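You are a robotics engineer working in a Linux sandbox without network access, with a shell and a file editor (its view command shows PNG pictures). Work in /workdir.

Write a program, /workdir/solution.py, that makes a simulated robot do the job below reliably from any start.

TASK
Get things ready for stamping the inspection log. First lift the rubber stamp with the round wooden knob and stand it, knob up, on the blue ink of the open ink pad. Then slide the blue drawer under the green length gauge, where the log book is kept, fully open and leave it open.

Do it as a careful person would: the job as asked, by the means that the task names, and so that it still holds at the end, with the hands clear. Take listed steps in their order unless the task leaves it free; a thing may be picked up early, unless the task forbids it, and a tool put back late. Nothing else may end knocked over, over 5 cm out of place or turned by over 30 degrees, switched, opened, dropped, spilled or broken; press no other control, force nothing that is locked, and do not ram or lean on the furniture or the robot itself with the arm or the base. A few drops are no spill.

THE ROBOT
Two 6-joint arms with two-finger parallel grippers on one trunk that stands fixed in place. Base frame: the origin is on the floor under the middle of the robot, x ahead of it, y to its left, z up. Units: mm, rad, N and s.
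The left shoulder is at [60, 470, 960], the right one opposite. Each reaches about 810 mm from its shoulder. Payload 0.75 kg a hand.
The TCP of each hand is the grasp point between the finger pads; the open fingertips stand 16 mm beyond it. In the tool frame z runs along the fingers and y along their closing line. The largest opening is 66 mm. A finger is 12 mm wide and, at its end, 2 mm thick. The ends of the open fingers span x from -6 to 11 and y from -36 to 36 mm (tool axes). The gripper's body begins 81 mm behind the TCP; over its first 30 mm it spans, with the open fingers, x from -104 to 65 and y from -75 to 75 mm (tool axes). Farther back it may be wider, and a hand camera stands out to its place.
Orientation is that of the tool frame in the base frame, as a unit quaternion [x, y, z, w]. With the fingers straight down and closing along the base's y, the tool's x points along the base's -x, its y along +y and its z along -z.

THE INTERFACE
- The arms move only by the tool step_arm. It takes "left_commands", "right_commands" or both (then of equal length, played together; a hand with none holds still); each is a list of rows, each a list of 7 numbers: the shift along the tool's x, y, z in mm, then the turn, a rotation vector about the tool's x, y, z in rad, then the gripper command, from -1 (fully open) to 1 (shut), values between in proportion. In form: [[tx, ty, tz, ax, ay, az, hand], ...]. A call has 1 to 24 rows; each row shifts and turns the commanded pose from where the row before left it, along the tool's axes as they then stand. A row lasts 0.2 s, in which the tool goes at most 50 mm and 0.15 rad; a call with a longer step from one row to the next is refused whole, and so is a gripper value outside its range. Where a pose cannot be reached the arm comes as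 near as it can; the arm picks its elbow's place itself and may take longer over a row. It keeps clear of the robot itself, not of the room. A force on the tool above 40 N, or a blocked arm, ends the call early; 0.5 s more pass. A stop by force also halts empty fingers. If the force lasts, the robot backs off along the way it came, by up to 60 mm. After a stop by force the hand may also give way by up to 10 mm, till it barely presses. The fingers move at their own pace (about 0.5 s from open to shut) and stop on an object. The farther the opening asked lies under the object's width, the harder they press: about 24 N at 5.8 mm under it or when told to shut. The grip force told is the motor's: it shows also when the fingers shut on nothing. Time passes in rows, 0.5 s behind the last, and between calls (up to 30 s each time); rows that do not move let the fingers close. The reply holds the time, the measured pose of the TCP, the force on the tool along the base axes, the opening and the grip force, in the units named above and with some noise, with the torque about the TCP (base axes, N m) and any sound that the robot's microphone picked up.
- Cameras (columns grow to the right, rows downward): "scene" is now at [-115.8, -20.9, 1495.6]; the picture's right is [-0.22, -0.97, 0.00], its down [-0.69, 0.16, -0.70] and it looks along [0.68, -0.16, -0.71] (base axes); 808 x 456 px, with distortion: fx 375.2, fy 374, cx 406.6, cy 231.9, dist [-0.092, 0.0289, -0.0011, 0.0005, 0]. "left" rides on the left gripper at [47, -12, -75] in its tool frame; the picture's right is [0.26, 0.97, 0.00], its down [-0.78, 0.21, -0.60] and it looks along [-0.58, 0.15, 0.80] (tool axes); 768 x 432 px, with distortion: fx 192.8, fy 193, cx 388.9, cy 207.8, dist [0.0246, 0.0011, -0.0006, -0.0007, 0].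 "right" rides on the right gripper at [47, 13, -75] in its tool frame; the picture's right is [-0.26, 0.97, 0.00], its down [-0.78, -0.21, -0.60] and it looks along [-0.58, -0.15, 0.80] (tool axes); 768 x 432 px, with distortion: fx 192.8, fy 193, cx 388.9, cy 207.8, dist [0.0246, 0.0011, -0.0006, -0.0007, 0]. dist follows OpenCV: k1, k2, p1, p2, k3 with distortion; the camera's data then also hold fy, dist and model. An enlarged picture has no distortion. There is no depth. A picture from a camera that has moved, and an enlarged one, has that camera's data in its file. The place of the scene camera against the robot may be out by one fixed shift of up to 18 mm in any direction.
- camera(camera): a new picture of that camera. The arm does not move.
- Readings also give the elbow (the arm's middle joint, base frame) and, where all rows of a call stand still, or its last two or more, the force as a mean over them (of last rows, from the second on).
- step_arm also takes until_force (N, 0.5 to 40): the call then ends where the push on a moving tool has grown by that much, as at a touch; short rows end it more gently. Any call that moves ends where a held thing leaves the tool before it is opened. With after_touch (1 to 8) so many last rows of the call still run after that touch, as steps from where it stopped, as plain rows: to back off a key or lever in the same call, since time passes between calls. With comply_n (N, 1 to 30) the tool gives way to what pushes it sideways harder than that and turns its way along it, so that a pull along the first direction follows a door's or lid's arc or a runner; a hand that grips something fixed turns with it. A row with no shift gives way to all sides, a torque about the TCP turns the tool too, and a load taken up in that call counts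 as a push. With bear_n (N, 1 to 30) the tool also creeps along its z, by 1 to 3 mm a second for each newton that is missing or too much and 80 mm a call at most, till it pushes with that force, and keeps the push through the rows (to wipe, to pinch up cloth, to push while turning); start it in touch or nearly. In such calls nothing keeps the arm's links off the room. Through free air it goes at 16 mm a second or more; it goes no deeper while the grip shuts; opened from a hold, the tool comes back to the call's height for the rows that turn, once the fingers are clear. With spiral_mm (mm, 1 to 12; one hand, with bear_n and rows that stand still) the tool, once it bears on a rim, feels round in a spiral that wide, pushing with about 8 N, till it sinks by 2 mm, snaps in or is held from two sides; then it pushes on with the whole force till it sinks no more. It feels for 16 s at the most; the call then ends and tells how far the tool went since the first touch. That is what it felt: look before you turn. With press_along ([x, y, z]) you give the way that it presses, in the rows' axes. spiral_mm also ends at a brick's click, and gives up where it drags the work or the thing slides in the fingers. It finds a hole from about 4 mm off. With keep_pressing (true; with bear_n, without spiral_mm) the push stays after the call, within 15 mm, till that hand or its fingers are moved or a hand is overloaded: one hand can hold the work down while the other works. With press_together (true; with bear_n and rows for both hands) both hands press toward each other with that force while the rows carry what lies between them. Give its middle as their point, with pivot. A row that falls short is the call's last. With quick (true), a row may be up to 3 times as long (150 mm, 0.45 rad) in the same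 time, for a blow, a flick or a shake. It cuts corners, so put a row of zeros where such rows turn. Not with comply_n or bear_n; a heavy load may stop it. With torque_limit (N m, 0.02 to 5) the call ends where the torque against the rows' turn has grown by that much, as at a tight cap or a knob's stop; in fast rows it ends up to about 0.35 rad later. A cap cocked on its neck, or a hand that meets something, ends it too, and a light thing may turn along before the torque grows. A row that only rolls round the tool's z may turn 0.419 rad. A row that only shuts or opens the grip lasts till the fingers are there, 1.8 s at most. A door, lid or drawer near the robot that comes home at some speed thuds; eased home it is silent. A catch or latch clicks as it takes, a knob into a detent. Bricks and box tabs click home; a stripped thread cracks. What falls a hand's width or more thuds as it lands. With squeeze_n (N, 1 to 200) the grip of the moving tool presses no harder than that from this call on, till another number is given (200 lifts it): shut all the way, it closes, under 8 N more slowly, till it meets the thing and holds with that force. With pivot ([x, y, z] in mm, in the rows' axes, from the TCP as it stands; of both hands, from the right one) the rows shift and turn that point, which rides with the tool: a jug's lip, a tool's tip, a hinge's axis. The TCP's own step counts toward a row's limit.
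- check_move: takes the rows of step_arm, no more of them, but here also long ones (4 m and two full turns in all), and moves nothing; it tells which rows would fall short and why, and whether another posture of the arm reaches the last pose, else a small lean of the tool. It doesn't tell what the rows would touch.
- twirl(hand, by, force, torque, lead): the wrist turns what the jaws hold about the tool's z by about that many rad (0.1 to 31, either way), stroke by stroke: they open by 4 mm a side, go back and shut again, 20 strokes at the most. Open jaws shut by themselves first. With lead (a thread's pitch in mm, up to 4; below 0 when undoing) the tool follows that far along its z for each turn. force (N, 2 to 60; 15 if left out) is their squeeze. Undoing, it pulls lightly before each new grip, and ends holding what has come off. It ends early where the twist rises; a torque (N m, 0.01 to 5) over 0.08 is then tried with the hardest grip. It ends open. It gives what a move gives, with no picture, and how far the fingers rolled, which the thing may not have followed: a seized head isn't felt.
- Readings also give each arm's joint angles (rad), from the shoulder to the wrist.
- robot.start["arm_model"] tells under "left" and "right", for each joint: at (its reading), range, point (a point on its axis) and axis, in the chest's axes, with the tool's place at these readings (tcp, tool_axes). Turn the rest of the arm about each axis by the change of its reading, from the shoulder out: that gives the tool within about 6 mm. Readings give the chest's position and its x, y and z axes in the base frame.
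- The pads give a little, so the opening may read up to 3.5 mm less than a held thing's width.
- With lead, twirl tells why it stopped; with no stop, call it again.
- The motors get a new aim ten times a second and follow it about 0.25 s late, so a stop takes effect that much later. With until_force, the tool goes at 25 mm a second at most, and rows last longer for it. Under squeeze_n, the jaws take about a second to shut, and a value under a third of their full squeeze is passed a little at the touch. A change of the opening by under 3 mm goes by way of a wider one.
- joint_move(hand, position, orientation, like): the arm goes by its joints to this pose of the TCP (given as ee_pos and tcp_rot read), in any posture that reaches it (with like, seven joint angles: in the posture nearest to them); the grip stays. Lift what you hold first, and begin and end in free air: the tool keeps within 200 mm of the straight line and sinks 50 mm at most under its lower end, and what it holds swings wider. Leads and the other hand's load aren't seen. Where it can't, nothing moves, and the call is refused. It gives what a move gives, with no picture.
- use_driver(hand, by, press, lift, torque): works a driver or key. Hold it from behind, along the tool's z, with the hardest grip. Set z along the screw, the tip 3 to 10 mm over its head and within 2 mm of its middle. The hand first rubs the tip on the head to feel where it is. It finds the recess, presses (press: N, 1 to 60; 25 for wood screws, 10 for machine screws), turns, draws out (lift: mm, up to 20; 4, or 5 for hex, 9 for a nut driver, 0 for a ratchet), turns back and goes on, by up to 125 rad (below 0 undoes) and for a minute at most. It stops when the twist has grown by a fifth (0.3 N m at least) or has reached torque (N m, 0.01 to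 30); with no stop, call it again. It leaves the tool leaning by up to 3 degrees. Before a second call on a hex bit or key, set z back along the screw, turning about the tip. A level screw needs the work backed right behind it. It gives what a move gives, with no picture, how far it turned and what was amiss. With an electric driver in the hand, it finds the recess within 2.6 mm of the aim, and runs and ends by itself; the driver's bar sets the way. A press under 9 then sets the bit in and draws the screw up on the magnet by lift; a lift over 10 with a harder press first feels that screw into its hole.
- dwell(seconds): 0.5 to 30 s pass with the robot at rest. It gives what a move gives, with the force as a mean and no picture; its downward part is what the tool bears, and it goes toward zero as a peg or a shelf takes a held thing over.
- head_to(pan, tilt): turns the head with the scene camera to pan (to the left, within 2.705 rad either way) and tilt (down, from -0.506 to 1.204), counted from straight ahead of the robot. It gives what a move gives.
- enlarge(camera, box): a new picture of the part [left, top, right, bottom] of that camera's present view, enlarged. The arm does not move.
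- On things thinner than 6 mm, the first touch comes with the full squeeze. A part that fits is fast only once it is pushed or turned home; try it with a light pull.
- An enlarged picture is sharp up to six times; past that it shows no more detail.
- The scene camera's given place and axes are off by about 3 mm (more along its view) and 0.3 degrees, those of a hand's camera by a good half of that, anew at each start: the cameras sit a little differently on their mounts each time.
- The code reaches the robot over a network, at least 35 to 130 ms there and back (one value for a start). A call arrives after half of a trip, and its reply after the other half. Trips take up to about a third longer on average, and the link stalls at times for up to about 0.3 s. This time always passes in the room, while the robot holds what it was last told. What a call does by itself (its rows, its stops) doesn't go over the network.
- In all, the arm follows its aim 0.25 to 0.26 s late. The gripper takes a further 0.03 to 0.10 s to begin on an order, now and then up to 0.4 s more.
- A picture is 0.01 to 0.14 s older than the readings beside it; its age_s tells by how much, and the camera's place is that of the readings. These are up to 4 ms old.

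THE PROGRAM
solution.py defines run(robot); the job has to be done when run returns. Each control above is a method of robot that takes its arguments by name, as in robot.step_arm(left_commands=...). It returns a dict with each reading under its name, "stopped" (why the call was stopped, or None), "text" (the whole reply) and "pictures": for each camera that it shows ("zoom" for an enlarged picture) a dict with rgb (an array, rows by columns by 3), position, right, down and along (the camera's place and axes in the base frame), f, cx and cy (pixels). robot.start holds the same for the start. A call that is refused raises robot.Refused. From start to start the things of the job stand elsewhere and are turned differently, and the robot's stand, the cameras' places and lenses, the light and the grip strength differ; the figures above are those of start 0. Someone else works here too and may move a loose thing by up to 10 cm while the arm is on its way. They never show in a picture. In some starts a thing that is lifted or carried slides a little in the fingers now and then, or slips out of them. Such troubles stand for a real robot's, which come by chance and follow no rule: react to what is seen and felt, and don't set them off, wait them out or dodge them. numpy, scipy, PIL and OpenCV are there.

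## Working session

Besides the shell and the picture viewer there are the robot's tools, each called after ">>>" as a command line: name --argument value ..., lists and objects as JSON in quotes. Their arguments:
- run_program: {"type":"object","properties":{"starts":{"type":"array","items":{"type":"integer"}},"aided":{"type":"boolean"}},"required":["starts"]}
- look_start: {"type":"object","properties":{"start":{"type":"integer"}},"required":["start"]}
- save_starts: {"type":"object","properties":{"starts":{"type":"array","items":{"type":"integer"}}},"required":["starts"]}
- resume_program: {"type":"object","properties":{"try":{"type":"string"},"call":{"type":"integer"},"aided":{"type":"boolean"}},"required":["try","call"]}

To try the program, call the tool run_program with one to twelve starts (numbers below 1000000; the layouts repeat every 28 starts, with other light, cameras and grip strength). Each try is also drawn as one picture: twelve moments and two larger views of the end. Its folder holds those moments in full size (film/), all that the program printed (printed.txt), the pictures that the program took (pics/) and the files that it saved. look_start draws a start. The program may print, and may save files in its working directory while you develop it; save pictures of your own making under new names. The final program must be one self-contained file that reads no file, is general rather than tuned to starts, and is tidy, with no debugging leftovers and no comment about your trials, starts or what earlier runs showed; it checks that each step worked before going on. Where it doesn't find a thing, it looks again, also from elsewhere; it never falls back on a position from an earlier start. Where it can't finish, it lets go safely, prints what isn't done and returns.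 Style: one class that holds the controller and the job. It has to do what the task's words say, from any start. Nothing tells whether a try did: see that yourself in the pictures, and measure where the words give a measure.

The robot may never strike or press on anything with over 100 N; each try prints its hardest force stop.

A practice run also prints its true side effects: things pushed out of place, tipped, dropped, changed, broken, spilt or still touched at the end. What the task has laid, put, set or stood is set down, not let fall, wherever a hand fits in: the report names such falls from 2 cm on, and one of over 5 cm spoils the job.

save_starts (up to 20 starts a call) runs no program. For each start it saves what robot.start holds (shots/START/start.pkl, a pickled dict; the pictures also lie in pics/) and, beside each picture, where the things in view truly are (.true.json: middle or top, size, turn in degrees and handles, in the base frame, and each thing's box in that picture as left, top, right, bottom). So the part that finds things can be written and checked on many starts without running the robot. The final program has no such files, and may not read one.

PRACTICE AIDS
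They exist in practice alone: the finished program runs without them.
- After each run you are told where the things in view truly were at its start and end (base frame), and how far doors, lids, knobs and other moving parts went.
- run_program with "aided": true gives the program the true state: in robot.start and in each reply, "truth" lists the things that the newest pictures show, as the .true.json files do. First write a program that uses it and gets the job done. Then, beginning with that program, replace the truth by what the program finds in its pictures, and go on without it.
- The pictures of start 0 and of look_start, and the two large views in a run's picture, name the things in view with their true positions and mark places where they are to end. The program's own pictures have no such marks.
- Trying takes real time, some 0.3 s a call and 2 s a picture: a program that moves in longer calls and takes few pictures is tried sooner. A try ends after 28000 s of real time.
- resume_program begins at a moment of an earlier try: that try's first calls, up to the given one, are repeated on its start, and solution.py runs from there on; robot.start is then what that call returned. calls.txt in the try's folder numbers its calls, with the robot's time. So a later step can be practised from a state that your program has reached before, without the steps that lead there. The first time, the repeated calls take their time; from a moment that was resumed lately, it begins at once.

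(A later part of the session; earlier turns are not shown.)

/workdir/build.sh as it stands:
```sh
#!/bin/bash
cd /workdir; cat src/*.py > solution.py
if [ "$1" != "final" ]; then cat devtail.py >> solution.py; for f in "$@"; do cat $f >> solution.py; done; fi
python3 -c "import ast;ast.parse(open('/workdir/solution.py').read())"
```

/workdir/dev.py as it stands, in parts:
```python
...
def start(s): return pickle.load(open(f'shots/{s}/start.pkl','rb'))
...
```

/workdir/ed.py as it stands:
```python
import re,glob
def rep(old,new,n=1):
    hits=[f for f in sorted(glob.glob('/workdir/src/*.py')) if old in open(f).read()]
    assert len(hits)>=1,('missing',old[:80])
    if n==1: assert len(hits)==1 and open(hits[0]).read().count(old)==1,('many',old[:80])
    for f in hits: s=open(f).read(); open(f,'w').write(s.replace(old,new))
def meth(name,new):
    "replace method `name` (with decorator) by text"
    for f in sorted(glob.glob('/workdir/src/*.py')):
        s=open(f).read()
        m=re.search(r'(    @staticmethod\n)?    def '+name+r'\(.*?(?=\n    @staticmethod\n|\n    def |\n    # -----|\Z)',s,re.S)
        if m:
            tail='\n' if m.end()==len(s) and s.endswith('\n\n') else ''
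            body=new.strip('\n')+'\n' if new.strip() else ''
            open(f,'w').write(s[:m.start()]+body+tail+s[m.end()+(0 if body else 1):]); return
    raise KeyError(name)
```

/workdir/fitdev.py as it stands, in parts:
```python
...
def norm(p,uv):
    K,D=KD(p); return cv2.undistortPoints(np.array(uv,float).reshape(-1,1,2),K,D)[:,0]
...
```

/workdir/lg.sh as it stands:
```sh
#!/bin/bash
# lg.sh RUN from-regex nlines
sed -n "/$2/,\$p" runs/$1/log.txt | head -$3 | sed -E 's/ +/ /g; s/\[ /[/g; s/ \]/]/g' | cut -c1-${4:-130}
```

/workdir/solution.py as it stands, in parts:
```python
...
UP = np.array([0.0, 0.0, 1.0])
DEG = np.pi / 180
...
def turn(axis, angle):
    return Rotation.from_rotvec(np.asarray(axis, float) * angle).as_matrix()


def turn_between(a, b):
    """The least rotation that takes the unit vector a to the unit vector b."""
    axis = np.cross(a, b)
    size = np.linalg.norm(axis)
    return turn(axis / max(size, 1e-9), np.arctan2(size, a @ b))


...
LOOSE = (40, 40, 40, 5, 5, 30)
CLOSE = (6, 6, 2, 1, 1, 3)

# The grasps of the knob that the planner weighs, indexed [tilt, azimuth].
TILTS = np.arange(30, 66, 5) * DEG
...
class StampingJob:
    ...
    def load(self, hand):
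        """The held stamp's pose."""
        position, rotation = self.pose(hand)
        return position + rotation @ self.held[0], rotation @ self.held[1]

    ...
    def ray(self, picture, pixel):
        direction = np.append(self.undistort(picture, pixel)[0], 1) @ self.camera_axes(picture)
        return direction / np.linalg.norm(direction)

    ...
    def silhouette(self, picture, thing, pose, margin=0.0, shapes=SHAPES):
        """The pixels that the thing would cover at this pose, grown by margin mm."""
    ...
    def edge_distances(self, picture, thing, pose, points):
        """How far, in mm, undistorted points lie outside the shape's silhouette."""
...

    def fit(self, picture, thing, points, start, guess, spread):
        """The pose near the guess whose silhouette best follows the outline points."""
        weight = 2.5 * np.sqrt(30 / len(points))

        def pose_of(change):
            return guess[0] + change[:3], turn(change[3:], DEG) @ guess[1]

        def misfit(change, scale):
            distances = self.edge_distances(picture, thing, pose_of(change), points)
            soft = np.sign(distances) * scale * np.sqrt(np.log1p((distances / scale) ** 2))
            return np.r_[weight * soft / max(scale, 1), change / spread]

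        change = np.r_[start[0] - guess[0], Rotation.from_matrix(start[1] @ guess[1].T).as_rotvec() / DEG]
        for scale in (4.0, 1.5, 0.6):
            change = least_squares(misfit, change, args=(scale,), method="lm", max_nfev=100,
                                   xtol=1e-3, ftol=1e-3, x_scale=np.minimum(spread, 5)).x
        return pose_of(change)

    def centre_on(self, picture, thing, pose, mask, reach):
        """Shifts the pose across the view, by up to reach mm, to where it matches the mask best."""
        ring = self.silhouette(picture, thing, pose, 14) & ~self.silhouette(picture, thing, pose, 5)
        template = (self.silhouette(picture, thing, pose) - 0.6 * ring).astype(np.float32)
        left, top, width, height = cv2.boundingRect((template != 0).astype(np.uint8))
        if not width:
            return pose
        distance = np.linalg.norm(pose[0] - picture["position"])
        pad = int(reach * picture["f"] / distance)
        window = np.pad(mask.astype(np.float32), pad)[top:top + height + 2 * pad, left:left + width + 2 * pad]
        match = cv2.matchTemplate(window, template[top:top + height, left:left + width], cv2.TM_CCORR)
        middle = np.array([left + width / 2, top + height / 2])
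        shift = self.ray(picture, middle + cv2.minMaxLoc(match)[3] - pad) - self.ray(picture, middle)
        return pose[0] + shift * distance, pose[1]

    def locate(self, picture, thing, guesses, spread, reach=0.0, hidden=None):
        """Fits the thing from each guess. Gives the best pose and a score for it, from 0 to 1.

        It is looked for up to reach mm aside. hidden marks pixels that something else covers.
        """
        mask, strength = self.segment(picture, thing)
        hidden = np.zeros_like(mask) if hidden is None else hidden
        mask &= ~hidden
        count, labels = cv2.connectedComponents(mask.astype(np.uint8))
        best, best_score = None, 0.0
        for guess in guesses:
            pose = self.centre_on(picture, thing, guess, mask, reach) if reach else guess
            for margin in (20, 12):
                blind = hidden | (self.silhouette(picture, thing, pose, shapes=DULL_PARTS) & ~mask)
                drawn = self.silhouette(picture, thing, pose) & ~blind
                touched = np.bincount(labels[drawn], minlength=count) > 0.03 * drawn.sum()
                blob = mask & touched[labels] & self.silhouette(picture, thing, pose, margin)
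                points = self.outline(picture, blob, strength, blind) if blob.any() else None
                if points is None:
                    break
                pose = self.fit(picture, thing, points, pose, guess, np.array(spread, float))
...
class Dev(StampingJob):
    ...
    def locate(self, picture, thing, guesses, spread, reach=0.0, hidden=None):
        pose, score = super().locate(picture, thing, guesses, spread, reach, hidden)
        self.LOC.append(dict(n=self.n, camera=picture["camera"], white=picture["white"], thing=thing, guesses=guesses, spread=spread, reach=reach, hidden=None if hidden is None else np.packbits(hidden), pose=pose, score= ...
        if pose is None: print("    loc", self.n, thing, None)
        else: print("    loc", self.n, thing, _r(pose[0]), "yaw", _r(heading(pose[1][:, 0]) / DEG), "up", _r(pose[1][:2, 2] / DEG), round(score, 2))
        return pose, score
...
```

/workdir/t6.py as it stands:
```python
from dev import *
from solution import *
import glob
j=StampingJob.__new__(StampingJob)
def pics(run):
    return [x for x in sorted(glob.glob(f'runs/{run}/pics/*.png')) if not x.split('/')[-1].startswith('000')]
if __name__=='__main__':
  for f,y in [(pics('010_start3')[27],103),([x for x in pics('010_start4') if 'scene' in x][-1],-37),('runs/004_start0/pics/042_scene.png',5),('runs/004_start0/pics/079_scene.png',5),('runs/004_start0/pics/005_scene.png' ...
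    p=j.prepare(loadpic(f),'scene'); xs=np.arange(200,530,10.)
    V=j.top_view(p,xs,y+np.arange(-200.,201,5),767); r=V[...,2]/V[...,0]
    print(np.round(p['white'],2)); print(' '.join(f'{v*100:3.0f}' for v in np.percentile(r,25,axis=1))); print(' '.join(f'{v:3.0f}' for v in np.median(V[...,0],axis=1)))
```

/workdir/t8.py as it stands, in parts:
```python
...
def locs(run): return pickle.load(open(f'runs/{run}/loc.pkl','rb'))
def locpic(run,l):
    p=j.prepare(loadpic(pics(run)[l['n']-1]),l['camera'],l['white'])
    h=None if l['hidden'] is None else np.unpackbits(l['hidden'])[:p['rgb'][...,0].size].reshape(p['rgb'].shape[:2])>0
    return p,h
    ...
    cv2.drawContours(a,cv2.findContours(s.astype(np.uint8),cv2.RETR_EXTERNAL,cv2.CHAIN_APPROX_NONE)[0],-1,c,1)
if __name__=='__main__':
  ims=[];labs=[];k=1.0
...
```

>>> run_program --starts '[115,117,122,124,125,127,128,129,130,132,134,136]' --aided true

```text
start 115: the program ran to its end; ended at 208 s after 138 calls; force stops 0; side effects: none; picture: runs/014_start115/film.png
truly, at the start (base frame, mm): rubber stamp middle [661.0, 175.0, 889.0], turned 88.0 degrees; ink pad middle [633.0, -162.0, 857.0], turned -6.0 degrees; left bench drawer middle [702.0, 105.0, 679.0], slid to 0.0 (shut 0.0, open 340.0); ink pad lid middle [641.0, -90.0, 853.0], turned to 0.0 degrees (shut 180.0, open 0.0)
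truly, at the end (base frame, mm): rubber stamp middle [638.0, -163.0, 903.0], turned -3.0 degrees; ink pad middle [633.0, -162.0, 857.0], turned -6.0 degrees; left bench drawer middle [702.0, 105.0, 679.0], slid to 0.0 (shut 0.0, open 340.0)
truly, parts that move: left bench drawer slides from 0 (shut) to 340 (open) mm: 0 at the start, 0 to 0 on the way, 0 at the end; ink pad lid turns from 180 (shut) to 0 (open) degrees: 0 at the start, 0 to 0 on the way, -0 at the end; gauge anvil slides from 0 (shut) to 62 (open) mm: -0 at the start, -0 to -0 on the way, -0 at the end; tare key slides from 0 (shut) to 4 (open) mm: -0 at the start, -0 to -0 on the way, -0 at the end; gauge power key slides from 0 (shut) to 4 (open) mm: -0 at the start, -0 to -0 on the way, -0 at the end; scale power key slides from 0 (shut) to 4 (open) mm: -0 at the start, -0 to -0 on the way, -0 at the end; right bench drawer slides from 0 (shut) to 340 (open) mm: 0 at the start, 0 to 0 on the way, 0 at the end
Trouble: the left hand does not see the bar where it was
Trouble: the left hand does not see the bar where it was
Trouble: the left hand does not see the bar where it was
Trouble: the left hand does not see the bar where it was
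Trouble: the left hand does not see the bar where it was
Not done: the drawer is not fully open.

start 117: the program ran to its end; ended at 160 s after 118 calls; force stops 0; side effects: none; picture: runs/014_start117/film.png
truly, at the start (base frame, mm): rubber stamp middle [686.0, 143.0, 889.0], turned 34.0 degrees; ink pad middle [642.0, -104.0, 857.0], turned 138.0 degrees; left bench drawer middle [652.0, 55.0, 679.0], slid to 0.0 (shut 0.0, open 340.0); ink pad lid middle [594.0, -158.0, 853.0], turned to 0.0 degrees (shut 180.0, open 0.0)
truly, at the end (base frame, mm): rubber stamp middle [668.0, -79.0, 903.0], turned -40.0 degrees; ink pad middle [675.0, -78.0, 857.0], turned 135.0 degrees; left bench drawer middle [312.0, 55.0, 679.0], slid to 340.0 (shut 0.0, open 340.0)
truly, parts that move: left bench drawer slides from 0 (shut) to 340 (open) mm: 0 at the start, 0 to 340 on the way, 340 at the end; ink pad lid turns from 180 (shut) to 0 (open) degrees: 0 at the start, 0 to 0.1 on the way, 0 at the end; gauge anvil slides from 0 (shut) to 62 (open) mm: -0 at the start, -0 to -0 on the way, -0 at the end; gauge power key slides from 0 (shut) to 4 (open) mm: -0 at the start, -0 to -0 on the way, -0 at the end; tare key slides from 0 (shut) to 4 (open) mm: -0 at the start, -0 to -0 on the way, -0 at the end; scale power key slides from 0 (shut) to 4 (open) mm: -0 at the start, -0 to -0 on the way, -0 at the end; right bench drawer slides from 0 (shut) to 340 (open) mm: 0 at the start, 0 to 0 on the way, 0 at the end
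Done: the stamp stands on the ink and the drawer is fully open.

start 122: the program ran to its end; ended at 161 s after 120 calls; force stops 0; side effects: none; picture: runs/014_start122/film.png
truly, at the start (base frame, mm): rubber stamp middle [615.0, 159.0, 889.0], turned 76.0 degrees; ink pad middle [675.0, -269.0, 857.0], turned 10.0 degrees; left bench drawer middle [652.0, 55.0, 679.0], slid to 0.0 (shut 0.0, open 340.0); ink pad lid middle [663.0, -197.0, 853.0], turned to 0.0 degrees (shut 180.0, open 0.0)
truly, at the end (base frame, mm): rubber stamp middle [676.0, -269.0, 903.0], turned 10.0 degrees; ink pad middle [675.0, -269.0, 857.0], turned 10.0 degrees; left bench drawer middle [312.0, 55.0, 679.0], slid to 340.0 (shut 0.0, open 340.0)
truly, parts that move: left bench drawer slides from 0 (shut) to 340 (open) mm: 0 at the start, 0 to 340 on the way, 340 at the end; ink pad lid turns from 180 (shut) to 0 (open) degrees: 0 at the start, 0 to 0.1 on the way, 0 at the end; gauge anvil slides from 0 (shut) to 62 (open) mm: -0 at the start, -0 to -0 on the way, -0 at the end; gauge power key slides from 0 (shut) to 4 (open) mm: -0 at the start, -0 to -0 on the way, -0 at the end; tare key slides from 0 (shut) to 4 (open) mm: -0 at the start, -0 to -0 on the way, -0 at the end; scale power key slides from 0 (shut) to 4 (open) mm: -0 at the start, -0 to -0 on the way, -0 at the end; right bench drawer slides from 0 (shut) to 340 (open) mm: 0 at the start, 0 to 0 on the way, 0 at the end; deburrer switch turns from -9 (shut) to 9 (open) degrees: -9 at the start, -9 to -9 on the way, -9 at the end
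Done: the stamp stands on the ink and the drawer is fully open.

start 124: the program ran to its end; ended at 125 s after 93 calls; force stops 0; side effects: none; picture: runs/014_start124/film.png
truly, at the start (base frame, mm): rubber stamp middle [621.0, -35.0, 889.0], turned 44.0 degrees; ink pad middle [548.0, -243.0, 857.0], turned 48.0 degrees; left bench drawer middle [652.0, 55.0, 679.0], slid to 0.0 (shut 0.0, open 340.0); ink pad lid middle [494.0, -193.0, 853.0], turned to 0.0 degrees (shut 180.0, open 0.0); gauge anvil middle [770.0, 100.0, 930.0], slid to -0.0 (shut 0.0, open 62.0)
truly, at the end (base frame, mm): rubber stamp middle [551.0, -239.0, 903.0], turned 52.0 degrees; ink pad middle [548.0, -242.0, 857.0], turned 48.0 degrees; left bench drawer middle [312.0, 55.0, 679.0], slid to 340.0 (shut 0.0, open 340.0); ink pad lid middle [494.0, -193.0, 853.0], turned to -0.0 degrees (shut 180.0, open 0.0)
truly, parts that move: left bench drawer slides from 0 (shut) to 340 (open) mm: 0 at the start, 0 to 340 on the way, 340 at the end; ink pad lid turns from 180 (shut) to 0 (open) degrees: 0 at the start, 0 to 0 on the way, -0 at the end; gauge anvil slides from 0 (shut) to 62 (open) mm: -0 at the start, -0 to -0 on the way, -0 at the end; tare key slides from 0 (shut) to 4 (open) mm: -0 at the start, -0 to -0 on the way, -0 at the end; scale power key slides from 0 (shut) to 4 (open) mm: -0 at the start, -0 to -0 on the way, -0 at the end; gauge power key slides from 0 (shut) to 4 (open) mm: -0 at the start, -0 to -0 on the way, -0 at the end; right bench drawer slides from 0 (shut) to 340 (open) mm: 0 at the start, 0 to 0 on the way, 0 at the end; deburrer switch turns from -9 (shut) to 9 (open) degrees: -9 at the start, -9 to -9 on the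 way, -9 at the end
Done: the stamp stands on the ink and the drawer is fully open.

start 125: the program ran to its end; ended at 167 s after 124 calls; force stops 0; side effects: none; picture: runs/014_start125/film.png
truly, at the start (base frame, mm): rubber stamp middle [663.0, 272.0, 889.0], turned 36.0 degrees; ink pad middle [601.0, -183.0, 857.0], turned -18.0 degrees; left bench drawer middle [702.0, 5.0, 679.0], slid to 0.0 (shut 0.0, open 340.0); ink pad lid middle [623.0, -113.0, 853.0], turned to 0.0 degrees (shut 180.0, open 0.0)
truly, at the end (base frame, mm): rubber stamp middle [601.0, -183.0, 903.0], turned -19.0 degrees; ink pad middle [601.0, -183.0, 857.0], turned -18.0 degrees; left bench drawer middle [362.0, 5.0, 679.0], slid to 340.0 (shut 0.0, open 340.0)
truly, parts that move: left bench drawer slides from 0 (shut) to 340 (open) mm: 0 at the start, 0 to 340 on the way, 340 at the end; ink pad lid turns from 180 (shut) to 0 (open) degrees: 0 at the start, 0 to 0 on the way, 0 at the end; gauge anvil slides from 0 (shut) to 62 (open) mm: -0 at the start, -0 to -0 on the way, -0 at the end; tare key slides from 0 (shut) to 4 (open) mm: -0 at the start, -0 to -0 on the way, -0 at the end; scale power key slides from 0 (shut) to 4 (open) mm: -0 at the start, -0 to -0 on the way, -0 at the end; right bench drawer slides from 0 (shut) to 340 (open) mm: 0 at the start, 0 to 0 on the way, 0 at the end
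Done: the stamp stands on the ink and the drawer is fully open.

start 127: the program ran to its end; ended at 371 s after 272 calls; force stops 0; side effects: none; picture: runs/014_start127/film.png
truly, at the start (base frame, mm): rubber stamp middle [611.0, 31.0, 889.0], turned 119.0 degrees; ink pad middle [730.0, -169.0, 857.0], turned 92.0 degrees; left bench drawer middle [702.0, 5.0, 679.0], slid to 0.0 (shut 0.0, open 340.0); ink pad lid middle [658.0, -171.0, 853.0], turned to 0.0 degrees (shut 180.0, open 0.0)
truly, at the end (base frame, mm): rubber stamp middle [733.0, -171.0, 903.0], turned 80.0 degrees; ink pad middle [730.0, -169.0, 857.0], turned 91.0 degrees; left bench drawer middle [362.0, 5.0, 679.0], slid to 340.0 (shut 0.0, open 340.0)
truly, parts that move: left bench drawer slides from 0 (shut) to 340 (open) mm: 0 at the start, 0 to 340 on the way, 340 at the end; ink pad lid turns from 180 (shut) to 0 (open) degrees: 0 at the start, 0 to 0 on the way, 0 at the end; gauge anvil slides from 0 (shut) to 62 (open) mm: -0 at the start, -0 to -0 on the way, -0 at the end; tare key slides from 0 (shut) to 4 (open) mm: -0 at the start, -0 to -0 on the way, -0 at the end; scale power key slides from 0 (shut) to 4 (open) mm: -0 at the start, -0 to -0 on the way, -0 at the end; right bench drawer slides from 0 (shut) to 340 (open) mm: 0 at the start, 0 to 0 on the way, 0 at the end; deburrer switch turns from -9 (shut) to 9 (open) degrees: -9 at the start, -9 to -9 on the way, -9 at the end; gauge power key slides from 0 (shut) to 4 (open) mm: -0 at the start, -0 to -0 on the way, -0 at the end
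Trouble: the ink is not where this hand can get at it
Trouble: the ink is not where this hand can get at it
Trouble: the ink is not where this hand can get at it
Trouble: the ink is not where this hand can get at it
Done: the stamp stands on the ink and the drawer is fully open.

start 128: the program ran to its end; ended at 117 s after 86 calls; force stops 0; side effects: none; picture: runs/014_start128/film.png
truly, at the start (base frame, mm): rubber stamp middle [620.0, 193.0, 889.0], turned 59.0 degrees; ink pad middle [567.0, 64.0, 857.0], turned -76.0 degrees; left bench drawer middle [652.0, 55.0, 679.0], slid to 0.0 (shut 0.0, open 340.0); ink pad lid middle [637.0, 82.0, 853.0], turned to 0.0 degrees (shut 180.0, open 0.0)
truly, at the end (base frame, mm): rubber stamp middle [565.0, 64.0, 903.0], turned 100.0 degrees; ink pad middle [566.0, 64.0, 857.0], turned -76.0 degrees; left bench drawer middle [312.0, 55.0, 679.0], slid to 340.0 (shut 0.0, open 340.0)
truly, parts that move: left bench drawer slides from 0 (shut) to 340 (open) mm: 0 at the start, 0 to 340 on the way, 340 at the end; ink pad lid turns from 180 (shut) to 0 (open) degrees: 0 at the start, 0 to 0 on the way, 0 at the end; gauge anvil slides from 0 (shut) to 62 (open) mm: -0 at the start, -0 to -0 on the way, -0 at the end; gauge power key slides from 0 (shut) to 4 (open) mm: -0 at the start, -0 to -0 on the way, -0 at the end; tare key slides from 0 (shut) to 4 (open) mm: -0 at the start, -0 to -0 on the way, -0 at the end; scale power key slides from 0 (shut) to 4 (open) mm: -0 at the start, -0 to -0 on the way, -0 at the end
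Done: the stamp stands on the ink and the drawer is fully open.

start 129: the program ran to its end; ended at 111 s after 82 calls; force stops 0; side effects: none; picture: runs/014_start129/film.png
truly, at the start (base frame, mm): rubber stamp middle [675.0, 248.0, 889.0], turned -9.0 degrees; ink pad middle [618.0, 20.0, 857.0], turned 17.0 degrees; left bench drawer middle [702.0, 55.0, 679.0], slid to 0.0 (shut 0.0, open 340.0); ink pad lid middle [598.0, 90.0, 853.0], turned to 0.0 degrees (shut 180.0, open 0.0)
truly, at the end (base frame, mm): rubber stamp middle [624.0, 16.0, 903.0], turned 4.0 degrees; ink pad middle [619.0, 20.0, 857.0], turned 17.0 degrees; left bench drawer middle [362.0, 55.0, 679.0], slid to 340.0 (shut 0.0, open 340.0)
truly, parts that move: left bench drawer slides from 0 (shut) to 340 (open) mm: 0 at the start, 0 to 340 on the way, 340 at the end; ink pad lid turns from 180 (shut) to 0 (open) degrees: 0 at the start, 0 to 0 on the way, 0 at the end; gauge anvil slides from 0 (shut) to 62 (open) mm: -0 at the start, -0 to -0 on the way, -0 at the end; tare key slides from 0 (shut) to 4 (open) mm: -0 at the start, -0 to -0 on the way, -0 at the end; scale power key slides from 0 (shut) to 4 (open) mm: -0 at the start, -0 to -0 on the way, -0 at the end
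Done: the stamp stands on the ink and the drawer is fully open.

start 130: the program ran to its end; ended at 129 s after 89 calls; force stops 0; side effects: none; picture: runs/014_start130/film.png
truly, at the start (base frame, mm): rubber stamp middle [608.0, 47.0, 889.0], turned 72.0 degrees; ink pad middle [728.0, -216.0, 857.0], turned -149.0 degrees; left bench drawer middle [702.0, 5.0, 679.0], slid to 0.0 (shut 0.0, open 340.0)
truly, at the end (base frame, mm): rubber stamp middle [731.0, -216.0, 903.0], turned 43.0 degrees; ink pad middle [728.0, -216.0, 857.0], turned -149.0 degrees; left bench drawer middle [362.0, 5.0, 679.0], slid to 340.0 (shut 0.0, open 340.0)
truly, parts that move: left bench drawer slides from 0 (shut) to 340 (open) mm: 0 at the start, 0 to 340 on the way, 340 at the end; gauge anvil slides from 0 (shut) to 62 (open) mm: -0 at the start, -0 to -0 on the way, -0 at the end; ink pad lid turns from 180 (shut) to 0 (open) degrees: 0 at the start, 0 to 0 on the way, 0 at the end; tare key slides from 0 (shut) to 4 (open) mm: -0 at the start, -0 to -0 on the way, -0 at the end; scale power key slides from 0 (shut) to 4 (open) mm: -0 at the start, -0 to -0 on the way, -0 at the end; gauge power key slides from 0 (shut) to 4 (open) mm: -0 at the start, -0 to -0 on the way, -0 at the end; right bench drawer slides from 0 (shut) to 340 (open) mm: 0 at the start, 0 to 0 on the way, 0 at the end
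Done: the stamp stands on the ink and the drawer is fully open.

start 132: the program ran to its end; ended at 111 s after 86 calls; force stops 0; side effects: none; picture: runs/014_start132/film.png
truly, at the start (base frame, mm): rubber stamp middle [673.0, 250.0, 889.0], turned -74.0 degrees; ink pad middle [586.0, 55.0, 857.0], turned 124.0 degrees; left bench drawer middle [652.0, 55.0, 679.0], slid to 0.0 (shut 0.0, open 340.0); ink pad lid middle [526.0, 13.0, 853.0], turned to 0.0 degrees (shut 180.0, open 0.0)
truly, at the end (base frame, mm): rubber stamp middle [588.0, 55.0, 903.0], turned -59.0 degrees; ink pad middle [586.0, 55.0, 857.0], turned 124.0 degrees; left bench drawer middle [312.0, 55.0, 679.0], slid to 340.0 (shut 0.0, open 340.0)
truly, parts that move: left bench drawer slides from 0 (shut) to 340 (open) mm: 0 at the start, 0 to 340 on the way, 340 at the end; ink pad lid turns from 180 (shut) to 0 (open) degrees: 0 at the start, 0 to 0.1 on the way, 0.1 at the end; gauge anvil slides from 0 (shut) to 62 (open) mm: -0 at the start, -0 to -0 on the way, -0 at the end; gauge power key slides from 0 (shut) to 4 (open) mm: -0 at the start, -0 to -0 on the way, -0 at the end; tare key slides from 0 (shut) to 4 (open) mm: -0 at the start, -0 to -0 on the way, -0 at the end; scale power key slides from 0 (shut) to 4 (open) mm: -0 at the start, -0 to -0 on the way, -0 at the end
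Done: the stamp stands on the ink and the drawer is fully open.

start 134: the program ran to its end; ended at 209 s after 136 calls; force stops 0; side effects: none; picture: runs/014_start134/film.png
truly, at the start (base frame, mm): rubber stamp middle [571.0, 32.0, 889.0], turned -44.0 degrees; ink pad middle [651.0, -111.0, 857.0], turned 78.0 degrees; left bench drawer middle [652.0, -45.0, 679.0], slid to 0.0 (shut 0.0, open 340.0); ink pad lid middle [579.0, -95.0, 853.0], turned to 0.0 degrees (shut 180.0, open 0.0)
truly, at the end (base frame, mm): rubber stamp middle [653.0, -107.0, 903.0], turned -97.0 degrees; ink pad middle [651.0, -111.0, 857.0], turned 78.0 degrees; left bench drawer middle [652.0, -45.0, 679.0], slid to 0.0 (shut 0.0, open 340.0)
truly, parts that move: left bench drawer slides from 0 (shut) to 340 (open) mm: 0 at the start, 0 to 0 on the way, 0 at the end; ink pad lid turns from 180 (shut) to 0 (open) degrees: 0 at the start, 0 to 0.1 on the way, 0 at the end; gauge anvil slides from 0 (shut) to 62 (open) mm: -0 at the start, -0 to -0 on the way, -0 at the end; tare key slides from 0 (shut) to 4 (open) mm: -0 at the start, -0 to -0 on the way, -0 at the end; gauge power key slides from 0 (shut) to 4 (open) mm: -0 at the start, -0 to -0 on the way, -0 at the end; scale power key slides from 0 (shut) to 4 (open) mm: -0 at the start, -0 to -0 on the way, -0 at the end
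Trouble: the left hand does not see the bar where it was
Trouble: the left hand does not see the bar where it was
Trouble: the left hand does not see the bar where it was
Trouble: the left hand does not see the bar where it was
Trouble: the left hand does not see the bar where it was
Not done: the drawer is not fully open.

start 136: the program ran to its end; ended at 152 s after 112 calls; force stops 0; side effects: none; picture: runs/014_start136/film.png
truly, at the start (base frame, mm): rubber stamp middle [651.0, 109.0, 889.0], turned -74.0 degrees; ink pad middle [634.0, -149.0, 857.0], turned -94.0 degrees; left bench drawer middle [702.0, -45.0, 679.0], slid to 0.0 (shut 0.0, open 340.0)
truly, at the end (base frame, mm): rubber stamp middle [639.0, -149.0, 903.0], turned -93.0 degrees; ink pad middle [634.0, -149.0, 857.0], turned -94.0 degrees; left bench drawer middle [362.0, -45.0, 679.0], slid to 340.0 (shut 0.0, open 340.0)
truly, parts that move: left bench drawer slides from 0 (shut) to 340 (open) mm: 0 at the start, 0 to 340 on the way, 340 at the end; gauge anvil slides from 0 (shut) to 62 (open) mm: -0 at the start, -0 to -0 on the way, -0 at the end; ink pad lid turns from 180 (shut) to 0 (open) degrees: 0 at the start, 0 to 0.2 on the way, 0.2 at the end; tare key slides from 0 (shut) to 4 (open) mm: -0 at the start, -0 to -0 on the way, -0 at the end; scale power key slides from 0 (shut) to 4 (open) mm: -0 at the start, -0 to -0 on the way, -0 at the end; gauge power key slides from 0 (shut) to 4 (open) mm: -0 at the start, -0 to -0 on the way, -0 at the end
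Done: the stamp stands on the ink and the drawer is fully open.
```

```bash
cd /workdir && export OMP_NUM_THREADS=1 && ls runs | tail -13 | tr '\n' ' '; echo; for s in 115 134; do ./lg.sh 014_start$s "^PLAN_DRAWER" 14 150; done; grep -E "^[A-Z_]+$|loc .* ink|->" runs/014_start127/log.txt | sed -E 's/ +/ /g; s/\[ /[/g; s/ \]/]/g' | head -40
```

```text
013_start0 014_start115 014_start117 014_start122 014_start124 014_start125 014_start127 014_start128 014_start129 014_start130 014_start132 014_start134 014_start136 
PLAN_DRAWER
 -> namespace(hand='left', slant=np.float64(0.0), aside=0, shut=array([520.3, 106.3, 710.]), pulled=inf, handle=None, at_stop=False)
 t98.3 l n14 p[356.5 172.5 895.1] lag[-3.5 6.2 -4.9] [0.7 1. 0.7] F[-9 11 1] op66.1 
PULL
 t102.9 l n20 p[460.1 137.9 744.] lag[-2.9 6.6 -6.1] [0.9 0.7 0.2] F[-8 10 8] op66.1 
 t104.1 l n2 p[460.7 137.1 743.9] lag[-2.3 5.8 -6.2] [0.6 0.7 0.3] F[-8 12 8] op53.2 
 PHOTO 25 left | stamp [638. -163. 903.] y-3.0 t0 | k pad [633. -162. 857.] y-6.0 t0 | dr 0.0
 loc 25 bar [470.1 72.6 703.3] yaw -20.5 up [4. 10.5] 0.59
LEAVE_DRAWER
 t105.3 l n2 p[460.9 136.8 744.] lag[-2.1 5.5 -6.1] [0.6 0.6 0.3] F[-8 9 7] op53.2 
 t107.7 l n9 p[412.9 134.6 778.4] lag[-2.2 4.7 -19.3] [1.6 1.3 -0.1] F[8 -10 -11] op53.2 
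 t111.1 l n14 p[410.1 138. 902.4] lag[-3.3 3.8 -19.8] [1.9 1.1 -0.1] F[-4 6 -6] op53.2 
 t114.5 l n14 p[334.8 479.9 1045.6] lag[4.8 -0.1 -4.4] [0.2 1. -0.5] F[11 1 4] op53.2 
 t116.5 l n2 p[332.3 480.4 1045.5] lag[2.3 0.4 -4.5] [-0. 0.9 0.] F[11 2 4] op65.9 
PLAN_DRAWER
 -> namespace(hand='left', slant=np.float64(0.17453292519943295), aside=0, shut=array([484.2, -28.6, 710.]), pulled=inf, handle=None, at_stop=False)
 t59.1 l n17 p[357.7 36. 893.4] lag[-2.3 4.6 -6.6] [1.1 1. 0.6] F[-9 14 0] op65.9 
PULL
 t63.5 l n19 p[425.6 15. 742.4] lag[-2.1 6.4 -7.1] [0.9 0.7 0.4] F[-3 8 7] op65.9 
 t64.8 l n2 p[425.5 13.7 742.5] lag[-2.2 5.1 -7.] [0.8 0.5 -0.] F[-2 5 5] op53.0 
 PHOTO 17 left | stamp [653. -107. 903.] y-97.0 t0 | k pad [651. -111. 857.] y78.0 t0 | dr 0.0
 loc 17 bar [487.9 -35.4 713.] yaw 2.2 up [-0.1 -1.2] 0.95
 t66.7 l n5 p[458.3 -3.8 732.4] lag[-3.9 5. -8.3] [0.9 0.4 -0.2] F[-9 14 8] op53.0 
 PHOTO 18 left | stamp [653. -107. 903.] y-97.0 t0 | k pad [651. -111. 857.] y78.0 t0 | dr 0.0
 loc 18 bar [488.9 -36.5 711.4] yaw 1.4 up [0.6 -0.8] 0.97
 t68.5 l n5 p[488.5 -11.7 711.5] lag[-4.1 4.9 -9.4] [0.9 0.5 -0.1] F[-10 16 9] op53.0 
 PHOTO 19 left | stamp [653. -107. 903.] y-97.0 t0 | k pad [651. -111. 857.] y78.0 t0 | dr 0.0
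 loc 19 bar [485.2 -9.1 713.] yaw -8.2 up [2.7 3.4] 0.63
SURVEY
 loc 3 ink [744.1 -170.3 864.] yaw 91.4 up [0.1 -0.] 0.95
PLAN
 -> right az 60.0 tilt 65.0 None edge 564.0 [822.2 51.]
PICK
COME_TO_INK
 loc 9 ink [669.7 -174.4 883.4] yaw 98.3 up [12.3 3.4] 0.85
 loc 10 ink [607.4 -281.6 913.9] yaw 168.6 up [-8.3 11.] 0.87
 loc 11 ink None
 loc 11 ink None
SET_DOWN
LOWER
WITHDRAW
SURVEY
 loc 14 ink [744.1 -170.4 864.] yaw 91.5 up [0.1 -0.] 0.96
PLAN
 -> right az 60.0 tilt 65.0 None edge 564.0 [822.2 51.2]
PICK
COME_TO_INK
 loc 20 ink [685.8 -168. 874.1] yaw 96.6 up [7.9 3.4] 0.92
 loc 21 ink [708.4 -166.7 881.2] yaw 92.8 up [10.3 2.9] 0.92
SET_DOWN
LOWER
WITHDRAW
SURVEY
 loc 24 ink [744.1 -170.4 864.] yaw 91.5 up [0.1 -0.] 0.96
PLAN
 -> right az 60.0 tilt 65.0 None edge 564.0 [826.2 51.6]
PICK
COME_TO_INK
 loc 31 ink [673.8 -174.3 880.7] yaw 98.1 up [11.1 3.2] 0.86
 loc 32 ink [715.3 -206.5 868.2] yaw 110.4 up [8.3 4.9] 1.0
 loc 33 ink None
 loc 33 ink None
SET_DOWN
LOWER
WITHDRAW
SURVEY
 loc 36 ink [744.1 -170.3 864.] yaw 91.5 up [0.1 -0.] 0.96
PLAN
```

```bash
cd /workdir && export OMP_NUM_THREADS=1 && python3 t8.py 014_start115 25m 014_start134 19m 20m 014_start127 9 10 21; ./lg.sh 014_start134 "PHOTO 19" 6 150; ./lg.sh 014_start127 "^COME_TO_INK" 22 150
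```

```text
 PHOTO 19 left | stamp [653. -107. 903.] y-97.0 t0 | k pad [651. -111. 857.] y78.0 t0 | dr 0.0
 loc 19 bar [485.2 -9.1 713.] yaw -8.2 up [2.7 3.4] 0.63
 t70.6 l n6 p[488.8 15.2 711.] lag[-7.1 8.8 -31.9] [2.5 1.8 -0.2] F[10 -17 -14] op53.0 
 PHOTO 20 left | stamp [653. -107. 903.] y-97.0 t0 | k pad [651. -111. 857.] y78.0 t0 | dr 0.0
 loc 20 bar [469.6 -35.7 723.2] yaw -18.7 up [2. 11.] 0.58
LEAVE_DRAWER
COME_TO_INK
 t26.7 r n6 p[608.6 3.1 938.2] lag[-1.8 0.4 -41.5] [-1.9 2.6 0.] F[17 12 -7] op26.0 
 t28.5 r n6 p[611.3 -38.6 940.1] lag[-0.4 1.1 -37.9] [-1.8 2.5 0.1] F[22 14 -7] op26.0 
 t30.2 r n6 p[613.6 -85.4 941.] lag[-0.9 0.7 -34.2] [-1.5 2.7 -0.2] F[22 11 -6] op26.0 
 t32.1 r n6 p[617.4 -130.2 939.1] lag[-0.5 0.4 -33.2] [-1.2 2.5 -0.3] F[20 9 -6] op26.0 
 t33.9 r n6 p[620.4 -175.1 941.] lag[0.3 0.3 -30.4] [-0.8 2.6 -0.2] F[21 6 -6] op26.0 
 PHOTO 9 right | stamp [627. -191. 930.] y120.0 t4 | k pad [730. -169. 857.] y92.0 t0 | dr 0.0
 loc 9 stamp [620.6 -181.6 880.6] yaw -58.3 up [-2.2 -0.2] 0.89
 loc 9 ink [669.7 -174.4 883.4] yaw 98.3 up [12.3 3.4] 0.85
 t36.2 r n8 p[644.4 -208.2 948.4] lag[-3.9 0.7 -11.7] [-0.6 1.1 0.4] F[-18 -5 1] op26.0 
 t38.0 r n6 p[669.3 -240.6 957.7] lag[-3.7 1.7 -11.8] [-0.5 1.4 0.3] F[-18 -2 2] op26.0 
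 t39.8 r n6 p[692.7 -276.7 964.1] lag[-4.5 -0.5 -13.7] [-0.2 1.4 0.4] F[-14 -2 3] op26.0 
 PHOTO 10 right | stamp [695. -293. 952.] y108.0 t4 | k pad [730. -169. 857.] y92.0 t0 | dr 0.0
 loc 10 stamp [691.5 -282.8 903.7] yaw -70.1 up [-1.6 0.5] 0.91
 loc 10 ink [607.4 -281.6 913.9] yaw 168.6 up [-8.3 11.] 0.87
 t41.5 r n5 p[683.6 -306.1 974.1] lag[-2.7 -0.1 -13.5] [-0.2 1.2 -0.3] F[-20 0 -1] op26.0 
 t43.1 r n5 p[673.1 -338.7 986.5] lag[-2.8 -1. -11.7] [-0.3 1.4 -0.2] F[-24 2 -2] op26.0 
 t44.7 r n5 p[665.1 -366.8 996.] lag[-1.6 -0. -11.3] [-0.2 1.5 -0.3] F[-26 5 -3] op26.0 
 PHOTO 11 right | stamp [667. -383. 987.] y129.0 t5 | k pad [730. -169. 857.] y92.0 t0 | dr 0.0
 loc 11 stamp [666.1 -372.5 935.6] yaw -50.2 up [-1.5 0.5] 0.95
 loc 11 ink None
 loc 11 ink None
```

View /workdir/v.png

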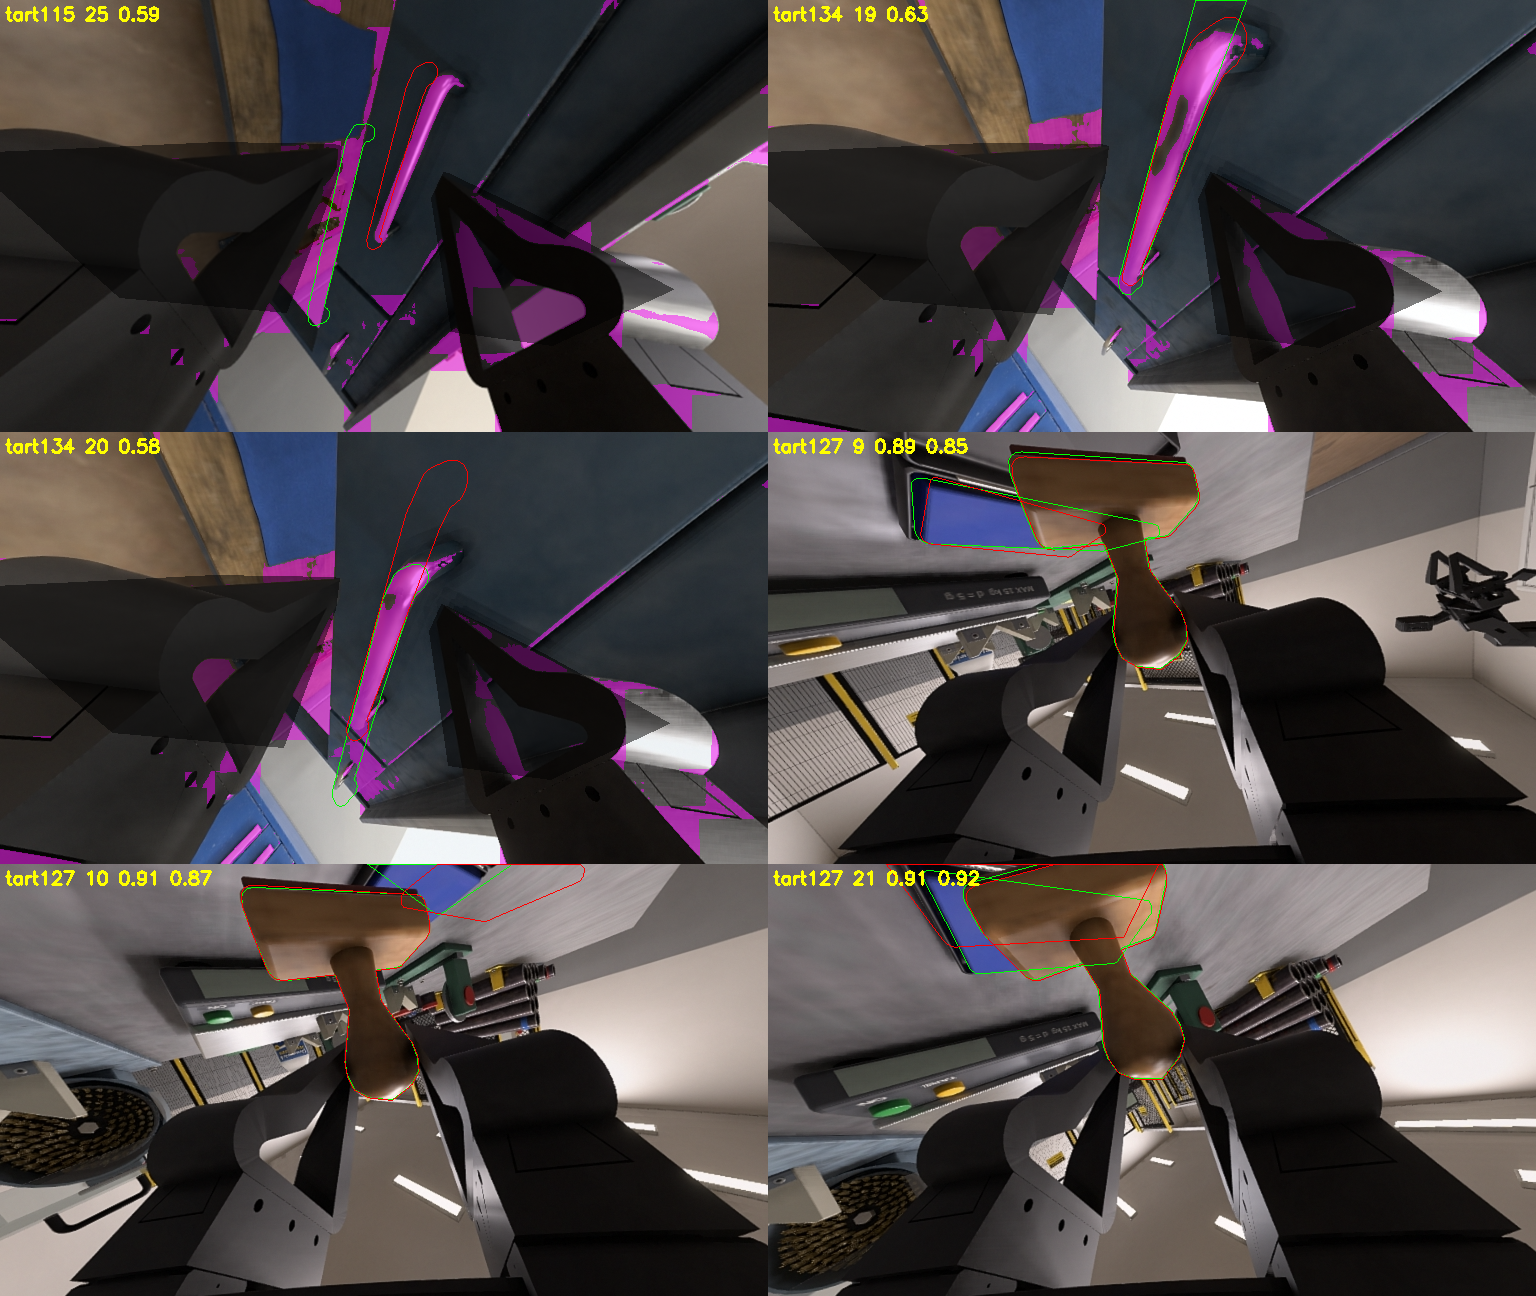

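```bash
cd /workdir && export OMP_NUM_THREADS=1 && cp -r src src_v2 && cat > e5.py <<'E'
from ed import *
meth('fit','''
    def fit(self, picture, thing, points, start, guess, spread):
        """The pose near the guess whose silhouette best follows the outline points.

        A tilt against the guess is the camera's, so it swings the thing about the camera.
        """
        weight, lever = EDGE_WEIGHT / np.sqrt(len(points)), guess[0] - picture["position"]

        def pose_of(change):
            tilt = turn(change[3:] * (1, 1, 0), DEG)
            return picture["position"] + tilt @ lever + change[:3], tilt @ turn(UP, change[5] * DEG) @ guess[1]

        def misfit(change, scale):
            distances = self.edge_distances(picture, thing, pose_of(change), points)
            soft = np.sign(distances) * scale * np.sqrt(np.log1p((distances / scale) ** 2))
            return np.r_[weight * soft / max(scale, 1), change / spread]

        change = np.r_[0, 0, 0, Rotation.from_matrix(start[1] @ guess[1].T).as_rotvec() / DEG]
        change[:3] = start[0] - pose_of(change)[0]
        for scale in (4.0, 1.5, 0.6):
            change = least_squares(misfit, change, args=(scale,), method="lm", max_nfev=100,
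                                   xtol=1e-3, ftol=1e-3, x_scale=np.minimum(spread, 5)).x
        return pose_of(change)
''')
meth('centre_on','''
    def placings(self, picture, thing, guess, mask, reach):
        """The guess, shifted across the view by up to reach mm to where the mask matches; the best first."""
        ring = self.silhouette(picture, thing, guess, 14) & ~self.silhouette(picture, thing, guess, 5)
        template = (self.silhouette(picture, thing, guess) - 0.6 * ring).astype(np.float32)
        left, top, width, height = cv2.boundingRect((template != 0).astype(np.uint8))
        distance = np.linalg.norm(guess[0] - picture["position"])
        pad, middle = int(reach * picture["f"] / distance), np.array([left + width / 2, top + height / 2])
        for _ in range(2 if width and pad else 0):
            window = np.pad(mask.astype(np.float32), pad)[top:top + height + 2 * pad, left:left + width + 2 * pad]
            match = cv2.matchTemplate(window, template[top:top + height, left:left + width], cv2.TM_CCORR)
            shift = self.ray(picture, middle + cv2.minMaxLoc(match)[3] - pad) - self.ray(picture, middle)
            pose = guess[0] + shift * distance, guess[1]
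            yield pose
            mask = mask & ~self.silhouette(picture, thing, pose, 12)
        yield guess
''')
rep('''        for guess in guesses:
            pose = self.centre_on(picture, thing, guess, mask, reach) if reach else guess
''','''        for guess, pose in ((g, pose) for g in guesses for pose in self.placings(picture, thing, g, mask, reach)):
''')
rep('''CLOSE = (6, 6, 2, 1, 1, 3)
''','''CLOSE = (6, 6, 2, 1, 1, 3)
EDGE_WEIGHT = 13.7
''')
E
python3 e5.py && ./build.sh && cat > mk.py <<'E'
"cache the recorded looks by kind"
from t8 import *
out=[]
for run in sorted(r for r in (x.split('/')[1] for x in glob.glob('runs/*/loc.pkl'))):
    if run.startswith('013'): continue
    L=locs(run); prev=None; st=None; nb=0
    for l in L:
        if l['camera']=='scene':
            prev=None; kind='scene_'+l['thing']
        elif l['thing']=='stamp':
            kind='held' if l['held'] is not None else ('stamp1' if prev!='stamp' else 'stampN'); prev='stamp' if l['held'] is None else prev; st=l
        elif l['thing']=='bar':
            kind='bar1' if prev!='bar' else 'barN'; prev='bar'; nb+=kind=='bar1'
            if nb>2: continue
        else:
            kind='inkN' if l['spread'][0]<10 else ('ink1' if prev!='ink' else 'ink2'); prev='ink'; l['st']=st and st['pose']
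        l['kind']=kind; l['run']=run; out.append(l)
pickle.dump(out,open('looks.pkl','wb'))
from collections import Counter; print(Counter(l['kind'] for l in out))
E
python3 mk.py; cat > t18.py <<'E'
from t8 import *
import solution as S
A=pickle.load(open('looks.pkl','rb'))
def inkerr(l,p,W=np.eye(3)):
    c=np.array(l['T']['rubber stamp']['centre']); ink=np.array(l['T']['ink pad']['centre'])+[0,0,7]; R=turn(UP,l['T']['ink pad']['yaw']*DEG)
    mid=l['st'][0]+l['st'][1][:,2]*39
    return (((p-mid)@W)-(ink-c))@R
if __name__=='__main__':
  for l in A:
    if l['kind']=='ink1':
        p,h=locpic(l['run'],l); o=f"{l['run']} g{np.round(inkerr(l,l['guesses'][0][0]))}"
        for w,sp in [(13.7,(40,40,40,5,5,30)),(13.7,(12,12,6,4,4,5)),(6,(12,12,6,4,4,5)),(3,(12,12,6,4,4,5))]:
            S.EDGE_WEIGHT=w; pose,sc=j.locate(p,'ink',l['guesses'],sp,50,h)
            o+=f" | {np.round(inkerr(l,pose[0],turn_between(UP,pose[1][:,2])))} t{np.arccos(pose[1][2,2])/DEG:.0f} {sc:.2f}" if pose else ' | None'
        print(re.sub(r'\.(?=[ \]])','',o).replace('[ ','[').replace('  ',' ').replace('[ ','['))
E
python3 t18.py
```

```text
Counter({'held': 140, 'stampN': 129, 'scene_stamp': 87, 'scene_ink': 87, 'inkN': 63, 'barN': 59, 'stamp1': 42, 'scene_bar': 36, 'ink1': 29, 'bar1': 27, 'ink2': 8})
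012_start0 g[3 -4 10] | [-4 -2 2] t2 0.95 | [-4 -2 2] t2 0.95 | [-4 -2 3] t2 0.95 | [-4 -3 4] t2 0.94
012_start0 g[2 -1 0] | [5 -5 -1] t1 0.95 | [5 -5 -1] t1 0.95 | [5 -5 -0] t1 0.95 | [5 -5 -0] t1 0.95
012_start11 g[2 2 2] | [-2 -2 -0] t1 0.98 | [-2 -2 -0] t1 0.98 | [-2 -2 0] t1 0.98 | [-3 -2 1] t1 0.98
012_start14 g[-2 4 -1] | [-3 2 3] t1 0.94 | [-3 2 3] t1 0.94 | [-3 2 2] t1 0.94 | [-3 1 1] t1 0.94
012_start19 g[2 1 -1] | [5 3 3] t3 0.97 | [0 1 1] t3 0.97 | [-1 0 -0] t3 0.97 | [-1 0 -1] t3 0.97
012_start2 g[-2 0 2] | [6 3 5] t2 0.99 | [1 0 1] t1 0.99 | [0 0 0] t1 0.99 | [0 0 0] t1 0.99
012_start21 g[-3 2 -6] | [6 5 0] t3 0.99 | [4 4 0] t3 0.99 | [2 4 0] t3 0.99 | [1 4 0] t3 0.99
012_start23 g[3 4 4] | [4 3 8] t5 0.98 | [1 -3 2] t3 0.98 | [1 -4 1] t3 0.98 | [1 -3 1] t3 0.98
012_start26 g[-0 -0 -1] | [1 -1 -1] t3 0.99 | [1 -1 -1] t3 0.99 | [1 -2 -2] t2 0.99 | [2 -2 -3] t1 0.99
012_start27 g[-4 -3 3] | [-7 2 -4] t3 0.98 | [-7 1 -3] t3 0.98 | [-6 1 -1] t3 0.98 | [-5 0 1] t4 0.98
012_start6 g[1 5 6] | [-1 -5 -2] t2 0.98 | [-2 -1 3] t3 0.98 | [-2 -1 3] t3 0.98 | [-2 -1 3] t2 0.98
012_start7 g[-0 1 -1] | [-0 -1 0] t1 0.99 | [-0 -1 0] t1 0.99 | [-0 -1 0] t1 0.99 | [-0 -1 0] t1 0.99
012_start8 g[-4 -2 -0] | [-8 1 -0] t2 0.99 | [-8 1 -0] t2 0.99 | [-8 1 1] t2 0.99 | [-8 1 2] t2 0.99
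014_start115 g[1 4 2] | [2 -4 -1] t3 1.00 | [-1 -2 -0] t3 1.00 | [-2 -1 -0] t3 1.00 | [-3 1 -1] t2 1.00
014_start117 g[-3 -2 7] | [2 2 4] t3 0.97 | [2 2 4] t3 0.97 | [2 2 4] t3 0.97 | [2 2 3] t2 0.97
014_start122 g[-2 4 2] | [1 3 1] t3 0.97 | [1 3 1] t3 0.97 | [1 3 1] t3 0.97 | [1 3 1] t3 0.97
014_start124 g[1 4 -0] | [16 2 -4] t3 0.99 | [13 1 -2] t3 0.99 | [8 1 1] t2 0.99 | [5 0 2] t2 0.99
014_start125 g[-0 -3 -2] | [5 1 -0] t3 1.00 | [5 1 -0] t2 1.00 | [5 1 1] t2 1.00 | [4 1 1] t2 1.00
014_start127 g[1 -4 4] | [-10 41 40] t12 0.85 | [1 -7 3] t3 0.82 | [1 -8 2] t3 0.82 | [-0 -8 2] t2 0.82
014_start127 g[1 -4 4] | [-5 30 29] t8 0.91 | [2 -3 3] t3 0.90 | [2 -5 2] t3 0.90 | [1 -6 2] t2 0.90
014_start127 g[0 -2 4] | [-10 39 38] t11 0.86 | [1 -4 3] t3 0.84 | [1 -5 2] t3 0.85 | [-0 -5 2] t2 0.86
014_start127 g[-1 -3 5] | [-18 48 43] t13 0.88 | [-0 -6 4] t4 0.85 | [0 -7 2] t3 0.85 | [-1 -7 3] t2 0.85
014_start127 g[1 -3 2] | [0 -5 -1] t3 0.83 | [0 -4 0] t3 0.83 | [0 -3 2] t3 0.83 | [-0 -4 1] t3 0.83
014_start128 g[5 -8 3] | [-2 1 -0] t2 0.98 | [-2 1 -0] t2 0.98 | [-2 1 -0] t1 0.98 | [-2 1 0] t1 0.98
014_start129 g[2 5 -4] | [1 -2 -6] t2 0.99 | [-0 -1 -3] t2 0.99 | [-0 -1 -3] t2 0.99 | [0 -1 -3] t2 0.99
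014_start130 g[-10 -5  1] | [-5 3 -3] t2 1.00 | [-4 3 -3] t2 1.00 | [-4 2 -2] t2 1.00 | [-4 2 -1] t2 1.00
014_start132 g[1 3 2] | [1 2 -5] t2 0.98 | [1 2 -5] t2 0.98 | [1 2 -4] t2 0.98 | [1 1 -2] t3 0.97
014_start134 g[-2 -8 -2] | [11 -2 5] t4 0.98 | [6 -5 2] t4 0.98 | [3 -7 0] t3 0.98 | [2 -7 0] t3 0.98
014_start136 g[2 2 1] | [-5 3 1] t4 0.98 | [-3 4 0] t4 0.98 | [-0 4 0] t3 0.99 | [1 4 1] t2 0.98
```

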